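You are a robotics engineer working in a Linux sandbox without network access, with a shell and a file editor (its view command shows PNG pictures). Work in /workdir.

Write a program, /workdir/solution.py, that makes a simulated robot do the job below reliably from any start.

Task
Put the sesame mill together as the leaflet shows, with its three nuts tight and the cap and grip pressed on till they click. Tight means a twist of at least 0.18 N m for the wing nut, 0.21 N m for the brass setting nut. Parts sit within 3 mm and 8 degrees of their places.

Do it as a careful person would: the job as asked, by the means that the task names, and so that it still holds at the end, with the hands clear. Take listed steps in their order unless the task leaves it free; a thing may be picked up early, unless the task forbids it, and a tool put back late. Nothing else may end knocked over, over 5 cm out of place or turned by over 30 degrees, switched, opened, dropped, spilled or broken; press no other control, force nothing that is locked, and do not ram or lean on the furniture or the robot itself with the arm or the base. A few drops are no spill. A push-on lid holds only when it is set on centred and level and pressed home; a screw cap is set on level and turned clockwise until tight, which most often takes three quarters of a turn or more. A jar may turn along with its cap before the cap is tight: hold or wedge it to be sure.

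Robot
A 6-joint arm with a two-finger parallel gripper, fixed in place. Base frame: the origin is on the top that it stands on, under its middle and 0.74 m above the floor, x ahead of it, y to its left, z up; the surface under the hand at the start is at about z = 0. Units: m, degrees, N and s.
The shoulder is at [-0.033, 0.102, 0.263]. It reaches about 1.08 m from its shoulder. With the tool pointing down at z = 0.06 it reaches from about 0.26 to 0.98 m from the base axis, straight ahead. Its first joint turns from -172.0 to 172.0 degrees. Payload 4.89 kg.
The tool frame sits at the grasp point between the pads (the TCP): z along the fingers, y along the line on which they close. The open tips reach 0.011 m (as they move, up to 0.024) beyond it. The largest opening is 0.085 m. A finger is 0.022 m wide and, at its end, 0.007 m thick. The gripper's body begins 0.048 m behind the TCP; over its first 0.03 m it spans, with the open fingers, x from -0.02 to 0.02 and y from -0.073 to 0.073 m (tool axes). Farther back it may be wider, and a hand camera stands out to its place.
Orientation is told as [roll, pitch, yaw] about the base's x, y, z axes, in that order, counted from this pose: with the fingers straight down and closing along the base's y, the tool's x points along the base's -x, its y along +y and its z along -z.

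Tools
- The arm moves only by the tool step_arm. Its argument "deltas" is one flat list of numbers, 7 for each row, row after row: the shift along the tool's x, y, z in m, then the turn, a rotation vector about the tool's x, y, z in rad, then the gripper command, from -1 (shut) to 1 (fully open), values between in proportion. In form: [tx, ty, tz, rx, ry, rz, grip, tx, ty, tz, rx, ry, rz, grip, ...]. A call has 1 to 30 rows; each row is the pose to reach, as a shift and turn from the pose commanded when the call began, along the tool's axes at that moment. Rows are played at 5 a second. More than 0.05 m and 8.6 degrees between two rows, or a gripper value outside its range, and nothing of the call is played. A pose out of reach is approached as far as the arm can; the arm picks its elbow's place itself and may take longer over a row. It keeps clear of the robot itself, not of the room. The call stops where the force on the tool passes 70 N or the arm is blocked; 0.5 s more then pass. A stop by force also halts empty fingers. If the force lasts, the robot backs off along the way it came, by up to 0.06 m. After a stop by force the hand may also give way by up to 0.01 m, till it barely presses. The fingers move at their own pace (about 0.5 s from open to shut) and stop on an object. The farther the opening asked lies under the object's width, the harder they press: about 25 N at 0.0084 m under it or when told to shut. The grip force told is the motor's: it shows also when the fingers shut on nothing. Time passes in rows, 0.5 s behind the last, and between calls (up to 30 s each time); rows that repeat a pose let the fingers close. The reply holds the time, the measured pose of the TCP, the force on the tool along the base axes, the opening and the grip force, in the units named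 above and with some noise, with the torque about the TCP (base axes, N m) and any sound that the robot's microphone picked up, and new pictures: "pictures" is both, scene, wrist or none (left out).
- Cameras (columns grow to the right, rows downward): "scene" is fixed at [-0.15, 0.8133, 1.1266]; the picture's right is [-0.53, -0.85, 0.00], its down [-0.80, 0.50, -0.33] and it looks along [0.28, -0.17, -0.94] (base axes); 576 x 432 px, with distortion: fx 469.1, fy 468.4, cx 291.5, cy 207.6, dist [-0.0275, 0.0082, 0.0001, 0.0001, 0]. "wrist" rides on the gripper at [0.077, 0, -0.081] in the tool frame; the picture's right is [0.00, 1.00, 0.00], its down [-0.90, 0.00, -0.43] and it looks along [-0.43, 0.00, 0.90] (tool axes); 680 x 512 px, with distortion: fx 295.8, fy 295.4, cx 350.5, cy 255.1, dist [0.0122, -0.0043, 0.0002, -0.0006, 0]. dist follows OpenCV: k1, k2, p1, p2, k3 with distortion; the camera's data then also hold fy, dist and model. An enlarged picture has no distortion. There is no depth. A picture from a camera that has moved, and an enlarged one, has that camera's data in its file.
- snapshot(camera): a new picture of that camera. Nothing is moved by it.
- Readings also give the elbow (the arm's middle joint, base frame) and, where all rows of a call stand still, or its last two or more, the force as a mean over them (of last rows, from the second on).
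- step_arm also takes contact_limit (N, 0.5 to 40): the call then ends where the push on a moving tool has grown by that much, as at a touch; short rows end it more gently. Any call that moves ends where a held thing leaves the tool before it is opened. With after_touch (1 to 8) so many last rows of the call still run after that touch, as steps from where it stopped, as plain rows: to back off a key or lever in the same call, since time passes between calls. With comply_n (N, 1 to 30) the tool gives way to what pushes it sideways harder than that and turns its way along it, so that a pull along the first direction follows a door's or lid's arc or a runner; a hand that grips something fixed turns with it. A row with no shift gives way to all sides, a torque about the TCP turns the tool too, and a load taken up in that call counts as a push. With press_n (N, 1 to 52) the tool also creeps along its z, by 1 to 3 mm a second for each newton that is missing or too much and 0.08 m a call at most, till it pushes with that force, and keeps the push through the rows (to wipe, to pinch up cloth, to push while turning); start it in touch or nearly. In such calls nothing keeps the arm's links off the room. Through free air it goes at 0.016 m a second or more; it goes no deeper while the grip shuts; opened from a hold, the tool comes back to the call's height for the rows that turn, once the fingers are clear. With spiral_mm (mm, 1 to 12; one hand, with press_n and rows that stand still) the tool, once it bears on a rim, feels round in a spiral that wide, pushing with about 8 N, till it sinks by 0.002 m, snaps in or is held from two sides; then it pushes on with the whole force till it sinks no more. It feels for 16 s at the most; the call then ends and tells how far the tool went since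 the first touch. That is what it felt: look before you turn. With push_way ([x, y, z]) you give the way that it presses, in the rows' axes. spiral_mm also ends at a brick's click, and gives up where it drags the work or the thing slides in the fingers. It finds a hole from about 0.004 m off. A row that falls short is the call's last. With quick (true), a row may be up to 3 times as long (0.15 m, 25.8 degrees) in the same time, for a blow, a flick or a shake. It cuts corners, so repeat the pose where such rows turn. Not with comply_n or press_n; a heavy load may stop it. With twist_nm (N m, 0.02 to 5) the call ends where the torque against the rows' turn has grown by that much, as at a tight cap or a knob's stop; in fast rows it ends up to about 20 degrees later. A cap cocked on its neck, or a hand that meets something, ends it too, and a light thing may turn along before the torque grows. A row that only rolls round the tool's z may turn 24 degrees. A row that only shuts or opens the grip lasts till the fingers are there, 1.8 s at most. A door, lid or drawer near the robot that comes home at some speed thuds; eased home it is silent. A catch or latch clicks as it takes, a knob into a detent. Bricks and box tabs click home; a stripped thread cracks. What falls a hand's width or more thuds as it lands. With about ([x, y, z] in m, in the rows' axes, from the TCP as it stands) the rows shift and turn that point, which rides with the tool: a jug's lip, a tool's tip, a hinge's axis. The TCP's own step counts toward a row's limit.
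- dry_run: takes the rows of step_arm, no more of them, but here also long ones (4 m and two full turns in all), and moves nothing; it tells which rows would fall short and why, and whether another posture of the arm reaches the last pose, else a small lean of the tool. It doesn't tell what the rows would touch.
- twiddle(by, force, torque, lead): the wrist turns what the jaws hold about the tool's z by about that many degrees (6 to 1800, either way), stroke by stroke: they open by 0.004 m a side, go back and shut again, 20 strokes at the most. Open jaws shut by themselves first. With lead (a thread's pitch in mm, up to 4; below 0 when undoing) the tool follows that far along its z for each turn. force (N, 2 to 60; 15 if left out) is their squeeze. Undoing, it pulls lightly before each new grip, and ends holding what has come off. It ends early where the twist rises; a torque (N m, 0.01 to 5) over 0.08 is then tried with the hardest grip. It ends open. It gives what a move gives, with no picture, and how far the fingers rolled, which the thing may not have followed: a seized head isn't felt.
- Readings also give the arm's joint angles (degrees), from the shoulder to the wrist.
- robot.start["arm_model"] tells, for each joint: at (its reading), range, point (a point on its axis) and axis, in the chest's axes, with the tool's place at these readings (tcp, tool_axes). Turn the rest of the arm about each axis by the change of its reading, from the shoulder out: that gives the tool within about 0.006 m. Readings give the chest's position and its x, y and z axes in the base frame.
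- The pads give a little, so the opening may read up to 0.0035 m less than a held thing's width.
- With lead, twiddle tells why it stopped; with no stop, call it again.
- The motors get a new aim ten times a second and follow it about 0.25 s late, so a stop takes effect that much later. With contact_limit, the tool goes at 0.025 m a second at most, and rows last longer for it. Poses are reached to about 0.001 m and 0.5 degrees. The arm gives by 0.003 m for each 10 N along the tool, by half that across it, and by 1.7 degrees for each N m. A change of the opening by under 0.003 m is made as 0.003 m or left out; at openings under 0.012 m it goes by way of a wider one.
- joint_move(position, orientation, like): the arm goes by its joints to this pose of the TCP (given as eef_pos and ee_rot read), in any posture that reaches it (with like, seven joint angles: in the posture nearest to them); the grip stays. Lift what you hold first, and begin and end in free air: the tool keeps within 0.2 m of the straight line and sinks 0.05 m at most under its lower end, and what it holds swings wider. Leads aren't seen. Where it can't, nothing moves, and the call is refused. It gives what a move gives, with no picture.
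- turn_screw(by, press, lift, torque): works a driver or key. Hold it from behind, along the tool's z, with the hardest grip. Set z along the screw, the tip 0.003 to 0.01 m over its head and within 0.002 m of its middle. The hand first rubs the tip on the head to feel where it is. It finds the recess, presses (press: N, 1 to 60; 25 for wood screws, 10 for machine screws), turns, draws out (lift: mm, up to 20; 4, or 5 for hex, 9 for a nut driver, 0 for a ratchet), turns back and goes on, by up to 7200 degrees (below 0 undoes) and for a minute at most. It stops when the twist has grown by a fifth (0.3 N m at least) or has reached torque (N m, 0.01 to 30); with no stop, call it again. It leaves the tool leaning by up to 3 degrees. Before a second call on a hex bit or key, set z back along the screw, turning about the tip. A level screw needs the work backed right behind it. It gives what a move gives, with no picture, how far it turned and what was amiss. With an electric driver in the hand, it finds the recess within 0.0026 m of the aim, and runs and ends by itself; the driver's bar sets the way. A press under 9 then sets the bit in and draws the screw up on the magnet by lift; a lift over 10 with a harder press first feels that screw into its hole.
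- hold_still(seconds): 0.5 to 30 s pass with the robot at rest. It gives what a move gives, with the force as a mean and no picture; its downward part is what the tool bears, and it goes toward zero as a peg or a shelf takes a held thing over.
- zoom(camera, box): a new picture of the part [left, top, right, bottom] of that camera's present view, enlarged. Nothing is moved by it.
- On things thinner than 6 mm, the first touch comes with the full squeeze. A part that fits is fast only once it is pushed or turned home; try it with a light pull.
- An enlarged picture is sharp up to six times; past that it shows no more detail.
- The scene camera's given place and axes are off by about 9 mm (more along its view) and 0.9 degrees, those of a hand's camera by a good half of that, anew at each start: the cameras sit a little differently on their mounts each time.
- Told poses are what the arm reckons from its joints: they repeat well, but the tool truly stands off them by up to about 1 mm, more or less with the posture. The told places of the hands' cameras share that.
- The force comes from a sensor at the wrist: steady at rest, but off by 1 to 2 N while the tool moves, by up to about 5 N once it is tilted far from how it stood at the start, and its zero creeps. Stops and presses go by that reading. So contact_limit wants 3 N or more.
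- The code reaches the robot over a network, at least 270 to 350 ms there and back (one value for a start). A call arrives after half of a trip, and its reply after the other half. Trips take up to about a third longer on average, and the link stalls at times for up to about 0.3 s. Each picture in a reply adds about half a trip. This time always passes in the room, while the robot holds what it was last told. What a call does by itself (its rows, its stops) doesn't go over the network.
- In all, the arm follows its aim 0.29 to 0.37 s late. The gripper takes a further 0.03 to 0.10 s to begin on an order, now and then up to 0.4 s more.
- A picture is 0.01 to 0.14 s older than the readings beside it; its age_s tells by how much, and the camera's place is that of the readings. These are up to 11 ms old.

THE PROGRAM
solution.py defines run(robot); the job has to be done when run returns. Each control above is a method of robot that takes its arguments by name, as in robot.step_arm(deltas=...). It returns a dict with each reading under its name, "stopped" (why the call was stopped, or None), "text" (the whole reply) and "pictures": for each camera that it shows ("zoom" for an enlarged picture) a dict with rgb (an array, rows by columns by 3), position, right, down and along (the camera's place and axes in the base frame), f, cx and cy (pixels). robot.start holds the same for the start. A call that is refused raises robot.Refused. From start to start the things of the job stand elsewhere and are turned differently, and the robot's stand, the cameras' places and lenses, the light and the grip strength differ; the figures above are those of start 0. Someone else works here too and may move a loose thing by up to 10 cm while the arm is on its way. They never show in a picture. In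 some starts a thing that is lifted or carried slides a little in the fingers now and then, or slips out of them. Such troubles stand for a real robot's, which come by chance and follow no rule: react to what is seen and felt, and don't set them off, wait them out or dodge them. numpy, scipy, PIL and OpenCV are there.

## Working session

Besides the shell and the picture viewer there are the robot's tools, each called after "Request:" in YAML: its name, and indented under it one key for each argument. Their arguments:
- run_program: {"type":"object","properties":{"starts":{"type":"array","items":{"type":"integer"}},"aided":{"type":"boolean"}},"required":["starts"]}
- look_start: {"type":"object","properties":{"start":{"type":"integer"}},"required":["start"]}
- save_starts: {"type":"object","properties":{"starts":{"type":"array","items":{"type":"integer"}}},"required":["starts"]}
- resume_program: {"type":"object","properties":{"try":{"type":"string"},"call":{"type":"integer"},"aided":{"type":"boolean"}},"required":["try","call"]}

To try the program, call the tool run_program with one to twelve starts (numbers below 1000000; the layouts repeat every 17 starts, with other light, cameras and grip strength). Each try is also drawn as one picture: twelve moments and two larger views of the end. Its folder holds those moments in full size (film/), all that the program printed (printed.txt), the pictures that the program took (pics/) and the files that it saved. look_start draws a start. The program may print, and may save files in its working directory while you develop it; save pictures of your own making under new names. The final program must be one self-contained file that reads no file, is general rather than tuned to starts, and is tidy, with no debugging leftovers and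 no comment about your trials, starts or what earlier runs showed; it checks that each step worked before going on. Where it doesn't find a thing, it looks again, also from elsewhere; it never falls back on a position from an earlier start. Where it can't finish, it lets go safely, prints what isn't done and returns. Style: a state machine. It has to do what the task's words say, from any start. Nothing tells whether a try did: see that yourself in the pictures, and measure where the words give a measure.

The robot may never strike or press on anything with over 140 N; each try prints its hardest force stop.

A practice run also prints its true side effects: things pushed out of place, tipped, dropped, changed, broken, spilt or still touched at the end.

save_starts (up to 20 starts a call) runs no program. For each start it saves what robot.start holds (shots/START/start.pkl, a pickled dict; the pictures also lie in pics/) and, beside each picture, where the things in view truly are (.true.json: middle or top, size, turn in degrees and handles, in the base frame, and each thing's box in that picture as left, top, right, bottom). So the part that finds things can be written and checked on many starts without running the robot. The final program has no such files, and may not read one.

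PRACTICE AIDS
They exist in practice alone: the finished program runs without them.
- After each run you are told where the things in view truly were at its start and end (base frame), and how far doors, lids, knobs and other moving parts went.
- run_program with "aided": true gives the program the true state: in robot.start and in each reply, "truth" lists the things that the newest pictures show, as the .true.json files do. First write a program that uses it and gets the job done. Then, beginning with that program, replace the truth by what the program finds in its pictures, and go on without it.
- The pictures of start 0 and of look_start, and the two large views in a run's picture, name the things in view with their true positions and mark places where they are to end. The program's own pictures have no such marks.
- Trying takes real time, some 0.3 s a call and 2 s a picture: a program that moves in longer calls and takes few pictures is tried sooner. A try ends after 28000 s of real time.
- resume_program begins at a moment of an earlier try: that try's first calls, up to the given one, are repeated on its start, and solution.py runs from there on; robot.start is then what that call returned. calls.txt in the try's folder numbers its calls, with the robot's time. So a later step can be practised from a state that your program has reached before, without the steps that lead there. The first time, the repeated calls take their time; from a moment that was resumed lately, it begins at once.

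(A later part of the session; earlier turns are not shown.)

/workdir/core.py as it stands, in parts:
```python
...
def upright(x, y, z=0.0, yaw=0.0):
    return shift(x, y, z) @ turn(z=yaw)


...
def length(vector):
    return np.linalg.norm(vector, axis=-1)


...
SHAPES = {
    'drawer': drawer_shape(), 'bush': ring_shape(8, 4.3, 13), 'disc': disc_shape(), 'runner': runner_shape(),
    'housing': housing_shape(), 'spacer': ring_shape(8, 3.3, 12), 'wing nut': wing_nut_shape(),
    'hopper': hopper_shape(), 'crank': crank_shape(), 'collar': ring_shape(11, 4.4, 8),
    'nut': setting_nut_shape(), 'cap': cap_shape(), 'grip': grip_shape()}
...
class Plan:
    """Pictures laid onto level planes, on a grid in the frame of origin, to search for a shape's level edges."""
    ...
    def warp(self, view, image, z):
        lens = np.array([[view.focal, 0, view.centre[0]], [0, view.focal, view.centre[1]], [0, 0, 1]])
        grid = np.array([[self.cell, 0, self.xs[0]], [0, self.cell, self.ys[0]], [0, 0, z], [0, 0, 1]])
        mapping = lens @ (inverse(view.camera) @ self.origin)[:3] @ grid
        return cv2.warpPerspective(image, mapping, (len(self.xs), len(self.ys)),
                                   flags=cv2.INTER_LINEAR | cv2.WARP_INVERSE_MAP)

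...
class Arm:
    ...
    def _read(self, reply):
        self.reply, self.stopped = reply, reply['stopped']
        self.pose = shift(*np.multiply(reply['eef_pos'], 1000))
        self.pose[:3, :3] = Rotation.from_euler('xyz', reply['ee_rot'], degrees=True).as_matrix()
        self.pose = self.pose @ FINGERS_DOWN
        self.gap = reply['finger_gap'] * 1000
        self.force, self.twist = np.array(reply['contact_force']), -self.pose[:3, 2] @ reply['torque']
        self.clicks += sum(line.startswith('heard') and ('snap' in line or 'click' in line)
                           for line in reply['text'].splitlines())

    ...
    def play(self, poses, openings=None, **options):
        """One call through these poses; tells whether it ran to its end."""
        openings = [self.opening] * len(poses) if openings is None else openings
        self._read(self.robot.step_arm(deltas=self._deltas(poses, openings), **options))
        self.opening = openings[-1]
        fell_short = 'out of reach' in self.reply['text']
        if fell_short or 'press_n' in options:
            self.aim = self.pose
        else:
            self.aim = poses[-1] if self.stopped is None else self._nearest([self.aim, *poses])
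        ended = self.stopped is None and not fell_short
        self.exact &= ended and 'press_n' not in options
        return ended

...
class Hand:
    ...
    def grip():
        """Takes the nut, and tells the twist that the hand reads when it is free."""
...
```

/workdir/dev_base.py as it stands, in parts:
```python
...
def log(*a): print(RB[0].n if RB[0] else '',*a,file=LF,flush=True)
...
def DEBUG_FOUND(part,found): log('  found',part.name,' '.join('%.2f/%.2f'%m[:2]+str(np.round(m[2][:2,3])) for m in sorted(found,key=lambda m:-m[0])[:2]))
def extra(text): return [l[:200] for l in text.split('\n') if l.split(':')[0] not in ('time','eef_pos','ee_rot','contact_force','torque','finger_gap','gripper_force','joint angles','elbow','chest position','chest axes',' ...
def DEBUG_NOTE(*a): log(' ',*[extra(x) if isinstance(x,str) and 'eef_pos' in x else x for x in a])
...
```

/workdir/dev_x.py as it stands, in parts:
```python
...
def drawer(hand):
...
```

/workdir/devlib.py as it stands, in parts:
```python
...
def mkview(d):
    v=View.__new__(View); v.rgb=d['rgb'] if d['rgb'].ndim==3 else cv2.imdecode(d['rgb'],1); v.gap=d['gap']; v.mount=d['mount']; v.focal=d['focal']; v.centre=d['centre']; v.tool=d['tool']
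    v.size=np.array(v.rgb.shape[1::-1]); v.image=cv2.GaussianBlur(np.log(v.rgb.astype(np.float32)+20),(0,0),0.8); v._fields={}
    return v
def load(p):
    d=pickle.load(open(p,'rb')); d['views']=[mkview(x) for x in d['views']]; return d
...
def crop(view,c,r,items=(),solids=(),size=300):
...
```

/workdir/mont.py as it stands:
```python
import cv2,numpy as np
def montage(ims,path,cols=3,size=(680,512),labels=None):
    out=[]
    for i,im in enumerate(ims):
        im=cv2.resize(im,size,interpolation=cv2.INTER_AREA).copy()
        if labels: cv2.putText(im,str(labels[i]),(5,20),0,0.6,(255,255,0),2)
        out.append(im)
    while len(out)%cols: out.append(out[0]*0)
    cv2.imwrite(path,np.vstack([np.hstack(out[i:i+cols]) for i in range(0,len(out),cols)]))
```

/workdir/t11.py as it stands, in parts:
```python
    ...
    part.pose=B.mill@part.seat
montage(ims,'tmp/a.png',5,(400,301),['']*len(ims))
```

View /workdir/runs/026_start0/film.png

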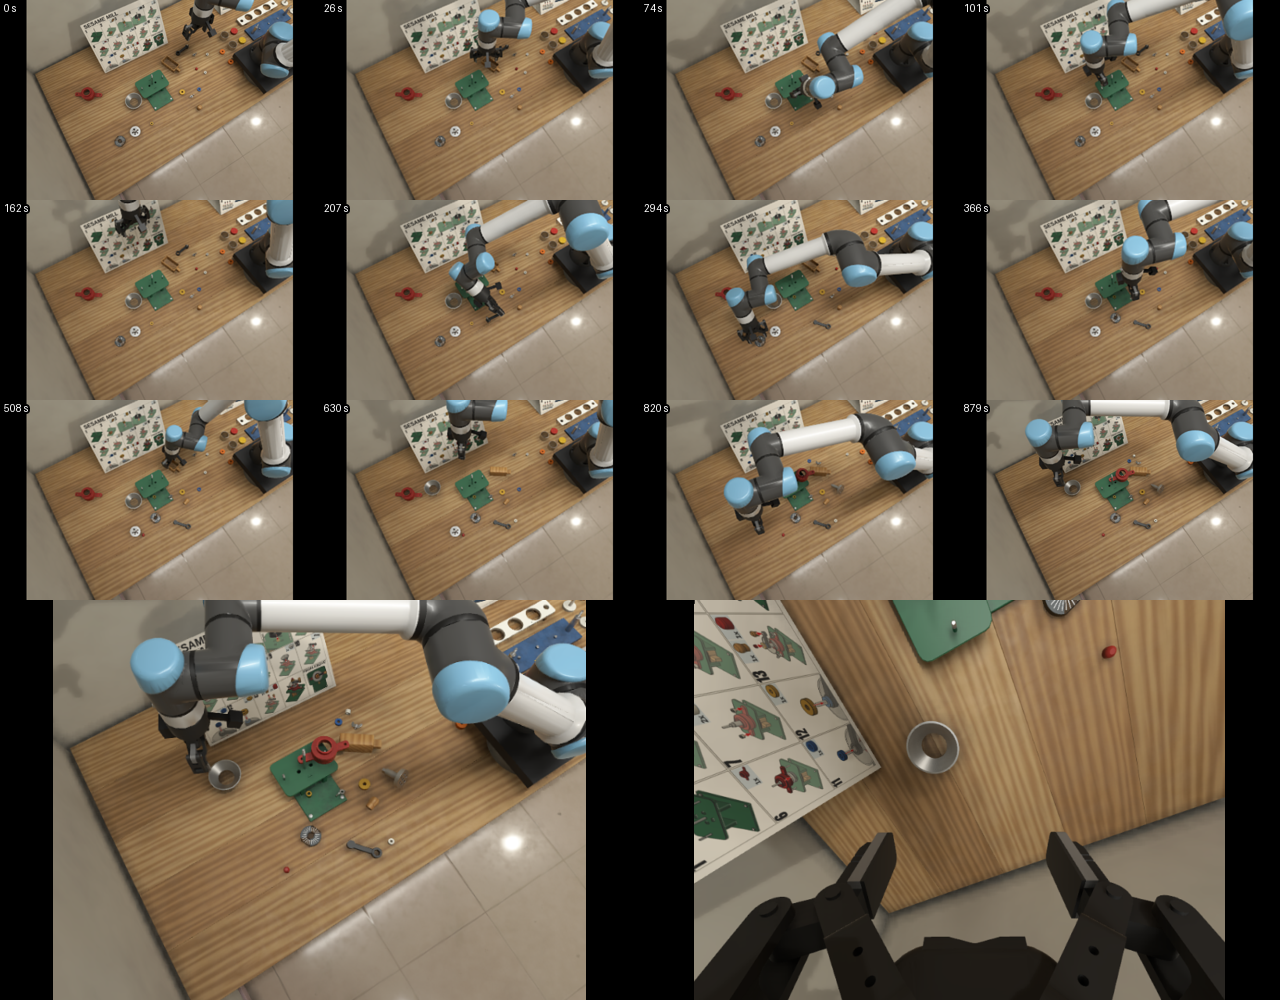

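```bash
cd /workdir && show(){ awk -v a=$2 -v b=$3 '/^[0-9]+ /{n=$1} n>=a&&n<=b' runs/$1/replies.txt | sed -e 's/| joint angles.*chest axes[^|]*//' -e 's/| joints allow[^|]*//' -e 's/| mean force[^|]*//' | paste - - | sed -e 's/step_arm//' -e 's/contact_force/F/' -e 's/ee_rot//' -e 's/eef_pos//' -e 's/gripper_force/G/' -e 's/finger_gap/g/' | cut -c1-250; }; show 026_start5 52 56; show 026_start5 186 190; echo; show 026_start2 213 217; echo; show 026_start5 198 201;  show 026_start4 299 302; show 026_start7 223 225; grep -E "^(21[0-9]) " runs/026_start2/log.txt | cut -c1-200; ls runs/026_*/drop*.pkl | sed 's/.*_//' | sort | uniq -c | tr '\n' ' '
```

```text
52  {'deltas': 10, 'contact_limit': 7}	   time: 114.3 | : [0.2754, 0.4299, 0.0249] | : [0.0, 0.2, 93.3] | F: [-0.9, 1.3, 0.3] | torque: [-0.2, -0.13, 0.02] | g: 0.0393 | G: 0.1 
53  {'deltas': 2}	   time: 115.8 | : [0.2754, 0.4299, 0.025] | : [0.0, 0.2, 93.3] | F: [-1.0, 1.1, 0.6] | torque: [-0.19, -0.13, 0.02] | g: 0.028 | G: 23.4 
54  {'deltas': 4}	   time: 117.6 | : [0.2752, 0.4298, 0.0407] | : [0.0, 0.2, 93.3] | F: [-0.2, 1.7, -0.8] | torque: [-0.22, -0.02, 0.0] | g: 0.028 | G: 23.5 
55  {'deltas': 19}	   time: 122.3 | : [0.0305, 0.5798, 0.1547] | : [-0.1, 0.2, 74.9] | F: [-0.2, 0.0, -0.2] | torque: [0.0, -0.02, 0.04] | g: 0.0 | G: 18.3 | heard: thud | stopped in row 19: the held thing left the tool; the commanded pose is now the
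56 hold_still {'seconds': 0.5}	   time: 123.7 | : [0.0305, 0.5797, 0.1546] | : [-0.1, 0.2, 74.9] | F: [-0.3, 0.2, 0.0] | torque: [-0.03, -0.03, 0.03] | g: 0.0 | G: 18.2 
186  {'deltas': 11, 'contact_limit': 7}	   time: 395.8 | : [0.3818, 0.6329, 0.0372] | : [45.1, 0.1, 14.8] | F: [-1.1, 0.3, 1.8] | torque: [-0.23, -0.19, -0.07] | g: 0.016 | G: 0.0 
187  {'deltas': 2}	   time: 397.4 | : [0.3818, 0.6328, 0.0375] | : [45.2, 0.2, 14.8] | F: [-0.9, 0.6, 3.3] | torque: [-0.25, -0.17, -0.09] | g: 0.0032 | G: 19.2 
188  {'deltas': 4}	   time: 399.1 | : [0.3818, 0.6327, 0.0531] | : [45.1, 0.1, 14.8] | F: [-0.8, 1.4, 0.9] | torque: [-0.35, -0.17, -0.04] | g: 0.0032 | G: 19.2 
189  {'deltas': 21}	   time: 401.5 | : [0.3525, 0.6382, 0.2506] | : [44.7, 0.1, 16.7] | F: [-1.0, 0.4, 1.3] | torque: [-0.18, -0.19, -0.07] | g: 0.0 | G: 18.5 | stopped in row 6: the held thing left the tool; the commanded pose is now the measured on
190 hold_still {'seconds': 0.5}	   time: 402.9 | : [0.3525, 0.6382, 0.2504] | : [44.7, 0.2, 16.8] | F: [-0.8, 0.7, 1.3] | torque: [-0.2, -0.17, -0.05] | g: 0.0 | G: 18.2 

213  {'deltas': 10, 'contact_limit': 7}	   time: 452.7 | : [0.2298, 0.4297, 0.0462] | : [-0.1, 0.1, 3.3] | F: [-0.2, 0.0, 0.3] | torque: [-0.02, -0.01, 0.02] | g: 0.0155 | G: 0.0 
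214  {'deltas': 2}	   time: 454.2 | : [0.2298, 0.4298, 0.0462] | : [-0.1, 0.1, 3.3] | F: [-0.1, 0.2, 0.7] | torque: [-0.04, 0.0, 0.01] | g: 0.004 | G: 23.5 
215  {'deltas': 4}	   time: 455.9 | : [0.2297, 0.4296, 0.0626] | : [-0.1, 0.1, 3.3] | F: [-0.2, -0.1, -1.0] | torque: [0.01, -0.04, 0.0] | g: 0.004 | G: 23.3 
216  {'deltas': 13}	   time: 459.2 | : [0.2499, 0.5777, 0.205] | : [-0.6, 0.3, 0.3] | F: [-0.4, -0.5, 1.8] | torque: [-0.04, 0.01, 0.03] | g: 0.0121 | G: 0.3 | heard: snap | stops so far: 1, the hardest at 108 N | stopped in row 12: the force on the 
217 hold_still {'seconds': 1.5}	   time: 461.5 | : [0.25, 0.5773, 0.2044] | : [-0.6, 0.2, 0.2] | F: [-0.3, 0.1, 1.4] | torque: [-0.03, -0.03, 0.03] | g: 0.0121 | G: 0.2 | stops so far: 1, the hardest at 108 N

198  {'deltas': 10, 'contact_limit': 7}	   time: 419.0 | : [0.4111, 0.2509, 0.0256] | : [0.1, 0.0, 14.9] | F: [0.0, 0.0, 0.3] | torque: [-0.04, 0.0, 0.02] | g: 0.0267 | G: 0.0 
199  {'deltas': 2}	   time: 420.6 | : [0.4111, 0.2509, 0.0257] | : [0.1, 0.0, 14.9] | F: [-0.4, 0.0, 0.6] | torque: [-0.01, -0.07, 0.02] | g: 0.016 | G: 24.3 
200  {'deltas': 4}	   time: 422.4 | : [0.411, 0.2512, 0.0419] | : [0.1, 0.0, 14.9] | F: [-0.9, 1.3, -0.1] | torque: [-0.2, -0.13, -0.01] | g: 0.016 | G: 23.6 
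201  {'deltas': 25}	   time: 428.3 | : [0.0857, 0.3534, 0.2454] | : [0.1, 0.0, 75.0] | F: [0.2, 1.2, 0.4] | torque: [-0.17, 0.03, 0.0] | g: 0.016 | G: 23.8 
299  {'deltas': 8}	   time: 686.8 | : [0.1028, 0.8283, 0.3] | : [0.0, 0.2, 122.7] | F: [0.1, -0.3, 0.3] | torque: [0.07, 0.01, -0.01] | g: 0.0851 | G: 0.0 
300 zoom {'camera': 'wrist', 'box': [166, 43, 535, 320]}	   1.85 times; it has an f, cx and cy of its own
301  {'deltas': 13}	   time: 690.9 | : [0.074, 0.8123, 0.1297] | : [0.2, 0.0, -162.3] | F: [0.0, -0.3, 0.3] | torque: [0.08, 0.0, 0.0] | g: 0.0851 | G: 0.0 
302 zoom {'camera': 'wrist', 'box': [275, 135, 420, 244]}	   4.69 times; it has an f, cx and cy of its own
223  {'deltas': 26}	   time: 512.1 | : [0.3105, 0.3993, 0.33] | : [0.0, 0.2, 41.5] | F: [-0.3, -0.4, 0.2] | torque: [0.05, -0.04, -0.03] | g: 0.0851 | G: 0.1 
224 zoom {'camera': 'wrist', 'box': [0, 0, 680, 512]}	   1.01 times; it has an f, cx and cy of its own
225  {'deltas': 13}	   time: 516.7 | : [0.6322, 0.5622, 0.3035] | : [-0.3, 0.0, -5.5] | F: [-0.4, -0.2, -0.7] | torque: [0.02, -0.06, -0.02] | g: 0.0851 | G: 0.1 | hardest press of base, trunk or arm so far: 102 N | stops so far: 1 | stopped in row 1
212   confirm drawer [-0.93 -0.04  0.  ] 0.6
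216     > step_arm heard: snap
216     > step_arm stops so far: 1, the hardest at 108 N
216     > step_arm stopped in row 12: the force on the tool passed its limit at 108 N (the readings are from after the stop); the commanded pose is now the measured one
217     > hold_still stops so far: 1, the hardest at 108 N
218     > step_arm stops so far: 1, the hardest at 108 N
219     > step_arm stops so far: 1, the hardest at 108 N
      7 bush.pkl       5 cap.pkl       1 collar.pkl       7 crank.pkl       2 disc.pkl       4 drawer.pkl       6 grip.pkl       2 hopper.pkl       3 housing.pkl       2 nut.pkl       1 runner.pkl       7 spacer.pkl       6 wingnut.pkl 
```

```bash
cd /workdir && cat > t14.py <<'E'
from devlib import *
import glob,sys
from mont import montage
fs=sorted(glob.glob('runs/026_*/drop*.pkl'),key=lambda f:f.split('_')[-1])
ims=[];names=[]
for f in fs:
    d=pickle.load(open(f,'rb')); v=mkview(d['close'][1]); t=d['truth']
    r=length(np.subtract(*SHAPES[d['kind']].bounds))/2
    ims.append(crop(v,np.multiply(t['centre'],1000),r*1.25+3,size=220)); names.append('%s t%d z%d'%(d['kind'][:5],t['tilt'],t['centre'][2]*1000))
montage(ims,'tmp/a.png',9,(220,220),names)
print(d['truth'])
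E
python3 t14.py
```

```text
{'name': 'wing nut', 'centre': [0.453, 0.313, 0.007], 'size': [0.034, 0.014, 0.019], 'yaw': -154.0, 'tilt': 90, 'foot_top_z': [-0.005, 0.018]}
```

View /workdir/tmp/a.png

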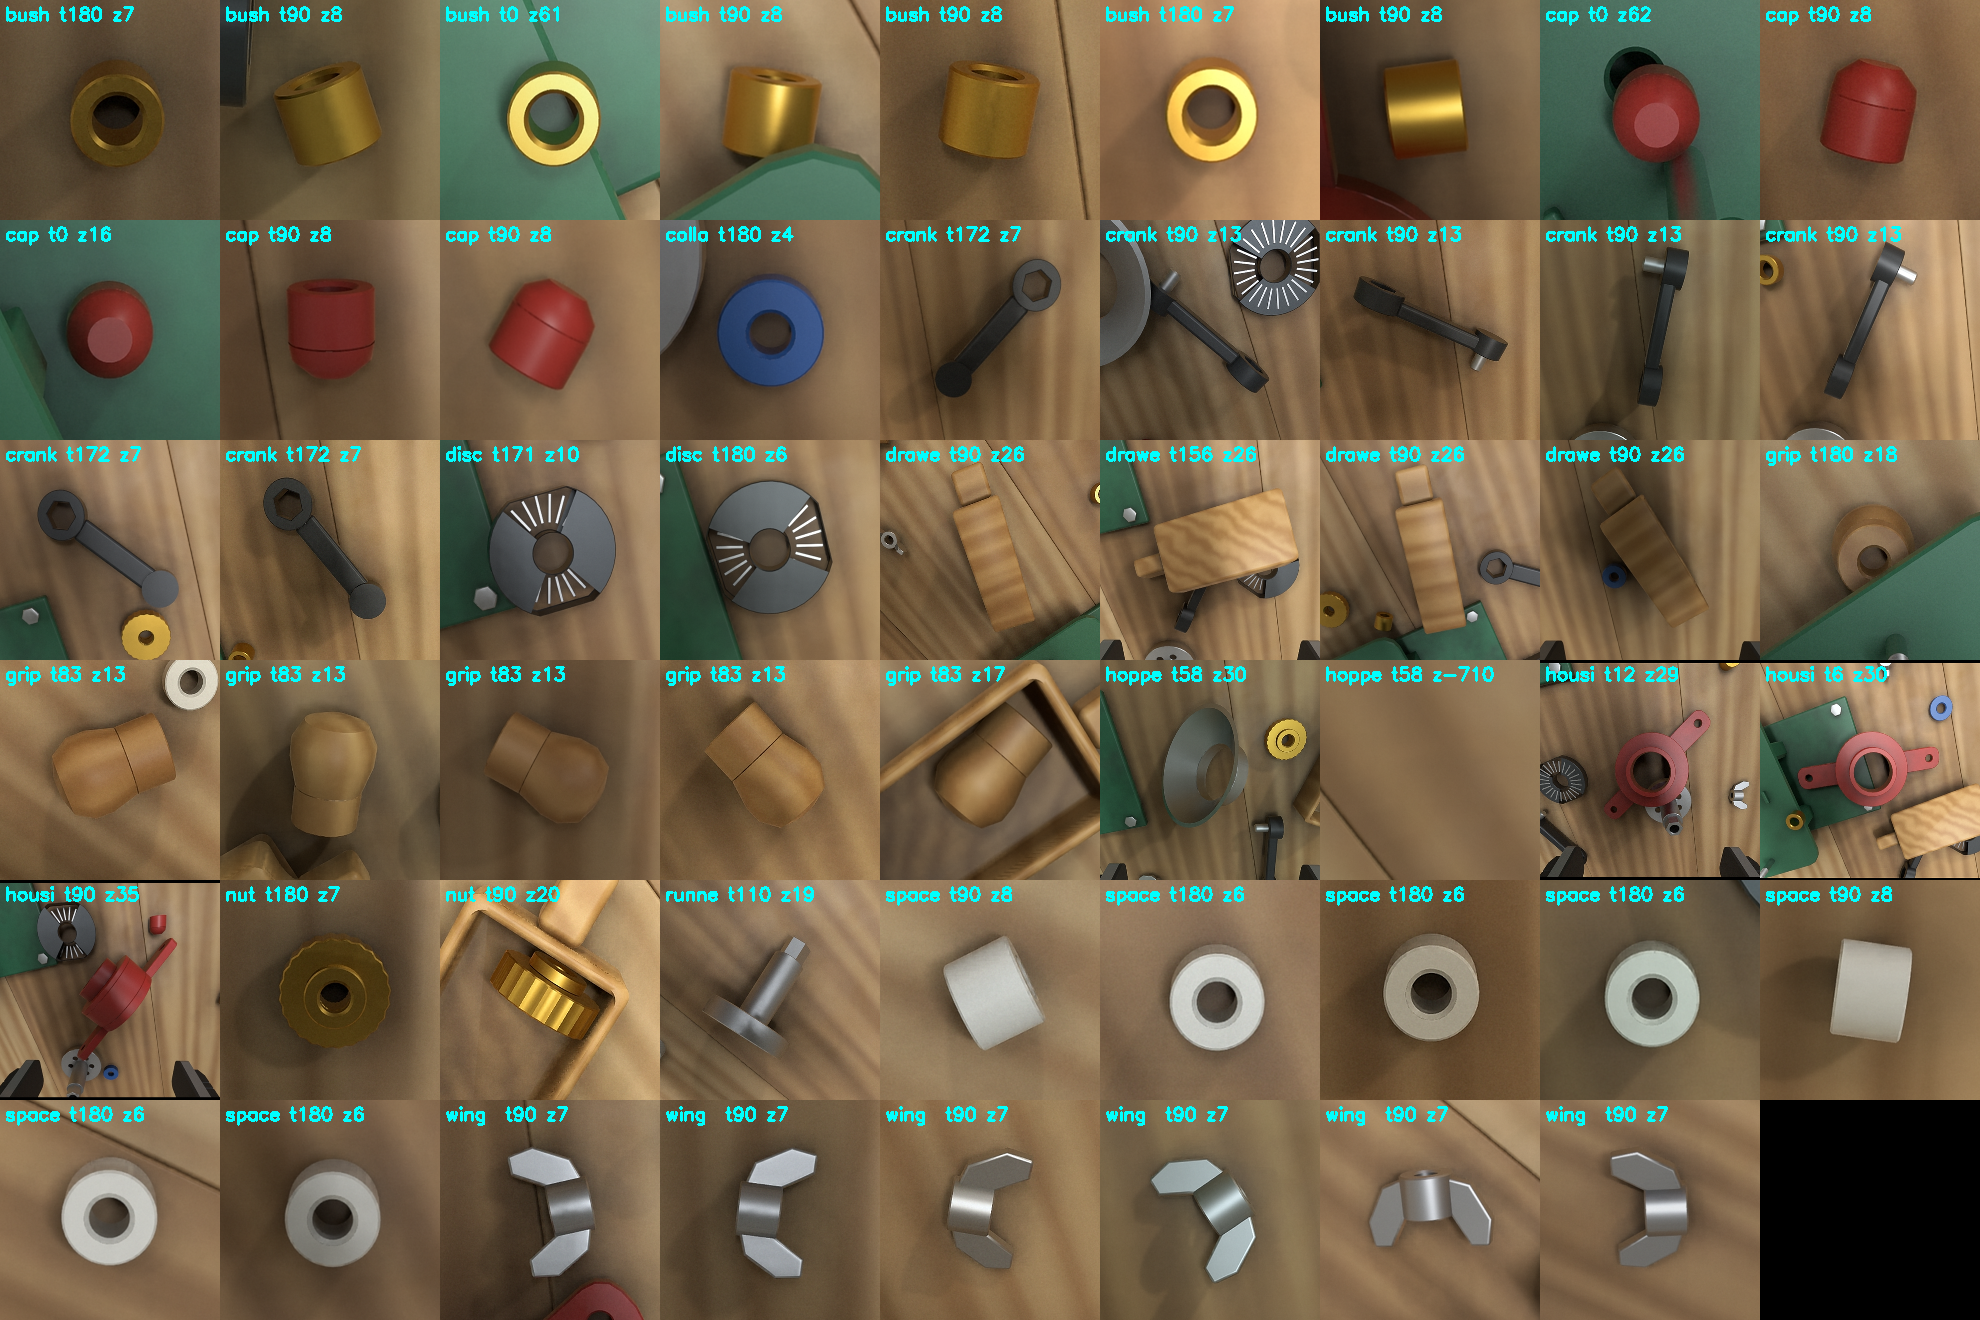

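```bash
cd /workdir && cat > t15.py <<'E'
import sys,re,numpy as np
for r in sys.argv[1:]:
    o=[]
    for l in open(r+'/log.txt'):
        m=re.match(r'(\d+)\s+(inspect) (.*?) \[(.*?)\] ([\d.]+) \| est \[(.*?)\] true(.*)',l)
        if not m: continue
        e=np.array(m[6].split(),float); T=[(np.array(x.split(),float),int(t)) for x,t in re.findall(r'\[([-\d ]+)\] t(\d+)',m[7])]
        if not T: continue
        t,ti=min(T,key=lambda t:np.linalg.norm(t[0]-e)); d=t-e
        o.append('%s %.1f%s%s'%(m[3].split()[-1][:4],d[2],'/t%d'%ti if ti>1 else '',' xy%.1f'%np.hypot(*d[:2]) if np.hypot(*d[:2])>2.2 else ''))
    print(r[5:],', '.join(o))
E
python3 t15.py runs/024_* runs/025_*
```

```text
024_start10 draw 0.1, bush 0.7, disc 0.2, runn 0.0, hous -0.6, spac 0.0, spac -0.5, nut -0.1, nut 0.5, hopp 0.1, cran -0.8, coll 0.2, nut 0.2, cap 0.4, grip 0.1
024_start11 draw -0.4, bush -0.1, disc -0.2, runn 0.3, hous 0.0, spac 0.8, spac -0.3, nut 0.4, nut 0.4, hopp -0.4, cran -0.4, coll 0.3
024_start15 draw -0.2, bush -0.8, disc -0.2, runn 0.1, hous -0.2, spac 0.0, spac -0.1, nut 0.1, nut 0.4, hopp -0.4, cran -1.6, coll 0.3, nut -0.3, cap 0.5, grip 0.2
024_start8 draw -0.6, bush -0.1, disc 0.1, runn -0.9, hous -0.5, spac 0.0, spac 0.4, nut 0.5, nut 0.4, hopp -0.1, hopp -0.1, cran -1.1, coll -0.2, nut 0.4, cap -0.8, grip 0.4
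025_start0 draw -0.1, bush 1.0, disc -0.2, runn -0.7, hous -0.4, spac 0.2, spac -0.1, nut 0.2 xy2.2, nut 0.4, hopp 0.5 xy2.5, cran -0.1, coll 0.6, nut 0.5, cap 0.4, grip 0.5
025_start1 draw -0.3, bush 0.3, disc -0.1, runn -0.2, hous -0.8, spac 0.0, spac -0.2, nut 0.3, nut 0.2, hopp -0.3, cran -0.7, coll -0.1, nut 0.4, cap 0.1, grip 0.6
025_start11 draw -0.3, bush -0.1, disc -0.5, runn 0.2, hous -0.5, spac 0.1, spac 0.4, nut -0.1, nut 0.4, hopp 0.3, cran -0.9, coll -0.1, nut 0.2, cap -0.2, grip 0.4
025_start12 draw -0.2, bush 0.0, disc -0.4, runn -0.1, hous -0.7, spac 0.4, spac 0.2, nut 0.6, nut 0.6, hopp -0.4, cran -1.3, coll 0.5, nut 0.6, cap 0.4, grip 0.4
025_start13 draw -0.6, bush 0.1, disc -0.7, runn -0.3, hous -0.3, spac -0.1, spac 0.1, nut -0.4, nut -0.5, hopp -0.1, cran -1.0, coll -0.5, nut -0.2, cap 0.1, grip 0.6
025_start14 draw -0.6, bush 0.3, disc -0.4, runn -0.1, hous -0.4, spac 0.2, spac 0.1, nut 0.7, nut 0.6, hopp 0.7, cran -0.5, coll 0.4, nut -0.6, cap 0.3, grip 0.2
025_start3 draw -0.4, bush -0.3, disc -0.2, runn 0.1, hous -0.7, spac -0.5, spac -1.0, nut -0.2, nut 0.2, hopp -0.1, cran -1.0, coll -0.3, nut -0.7, cap -0.4, grip 0.3
025_start4 draw -0.5, bush 0.1, disc -0.5, runn -0.3, hous -0.4, spac 0.4, spac -0.1, nut 0.3, nut -0.2, hopp -0.2, cran 0.3, coll -0.1, nut 0.4, cap 0.5, grip 0.3
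025_start5 draw -0.3, bush 0.3, disc -0.4, runn -0.5, hous -0.9, spac -0.6, spac 0.1, nut -0.2
025_start6 draw 0.1, bush 0.7 xy2.4
025_start7 draw -0.1, bush 0.3, disc -0.8, runn 0.3, hous 0.0, spac -0.1, spac 0.1, nut 0.4, nut 0.0, hopp -0.2, cran 0.0, coll 0.3, nut -0.5, cap -0.1, grip 0.4
025_start9 draw -0.2, bush 0.0, disc -0.1, runn -0.3, hous -0.1, spac -0.3, spac 0.2, nut 1.1, nut 0.5, hopp -0.2, cran -0.8, coll 0.6, nut -0.6, cap 0.5, grip 0.7
```

```bash
cd /workdir && cat > t16.py <<'E'
from devlib import *
import glob,sys
from mont import montage
def rect(f,vi,z,R,yaw=None):
    d=pickle.load(open(f,'rb')); t=d['truth']; c=np.multiply(t['centre'],1000); v=mkview(d['close'][vi])
    cell=2*R/600; p=Plan([v],upright(c[0],c[1],0,t['yaw'] if yaw is None else yaw),(-R,R),(-R,R),cell)
    im=p.warp(v,v.rgb[...,::-1].copy(),z)[:600,:600][::-1].copy(); st=5 if R<40 else 10
    for k in range(-int(R//st)*st,int(R)+1,st):
        u=int((k+R)/cell); col=(0,255,255) if k==0 else (255,255,0)
        im[::4,min(u,599)]=col; im[min(u,599),::4]=col
    return im
W=sorted(glob.glob('runs/026_*/drop*wingnut.pkl')); G=sorted(glob.glob('runs/026_*/drop*grip.pkl')); C=sorted(glob.glob('runs/026_*/drop*cap.pkl')); D=sorted(glob.glob('runs/026_*/drop*drawer.pkl')); K=sorted(glob.glob('runs/026_*/drop*crank.pkl'))
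montage([rect(W[0],1,8.7,20),rect(W[1],0,8.7,20),rect(G[1],1,13,24),rect(C[3],1,8,14),rect(D[0],1,52,70),rect(K[1],1,13,55)],'tmp/a.png',3,(600,600))
E
python3 t16.py
```

```text
(no output)
```

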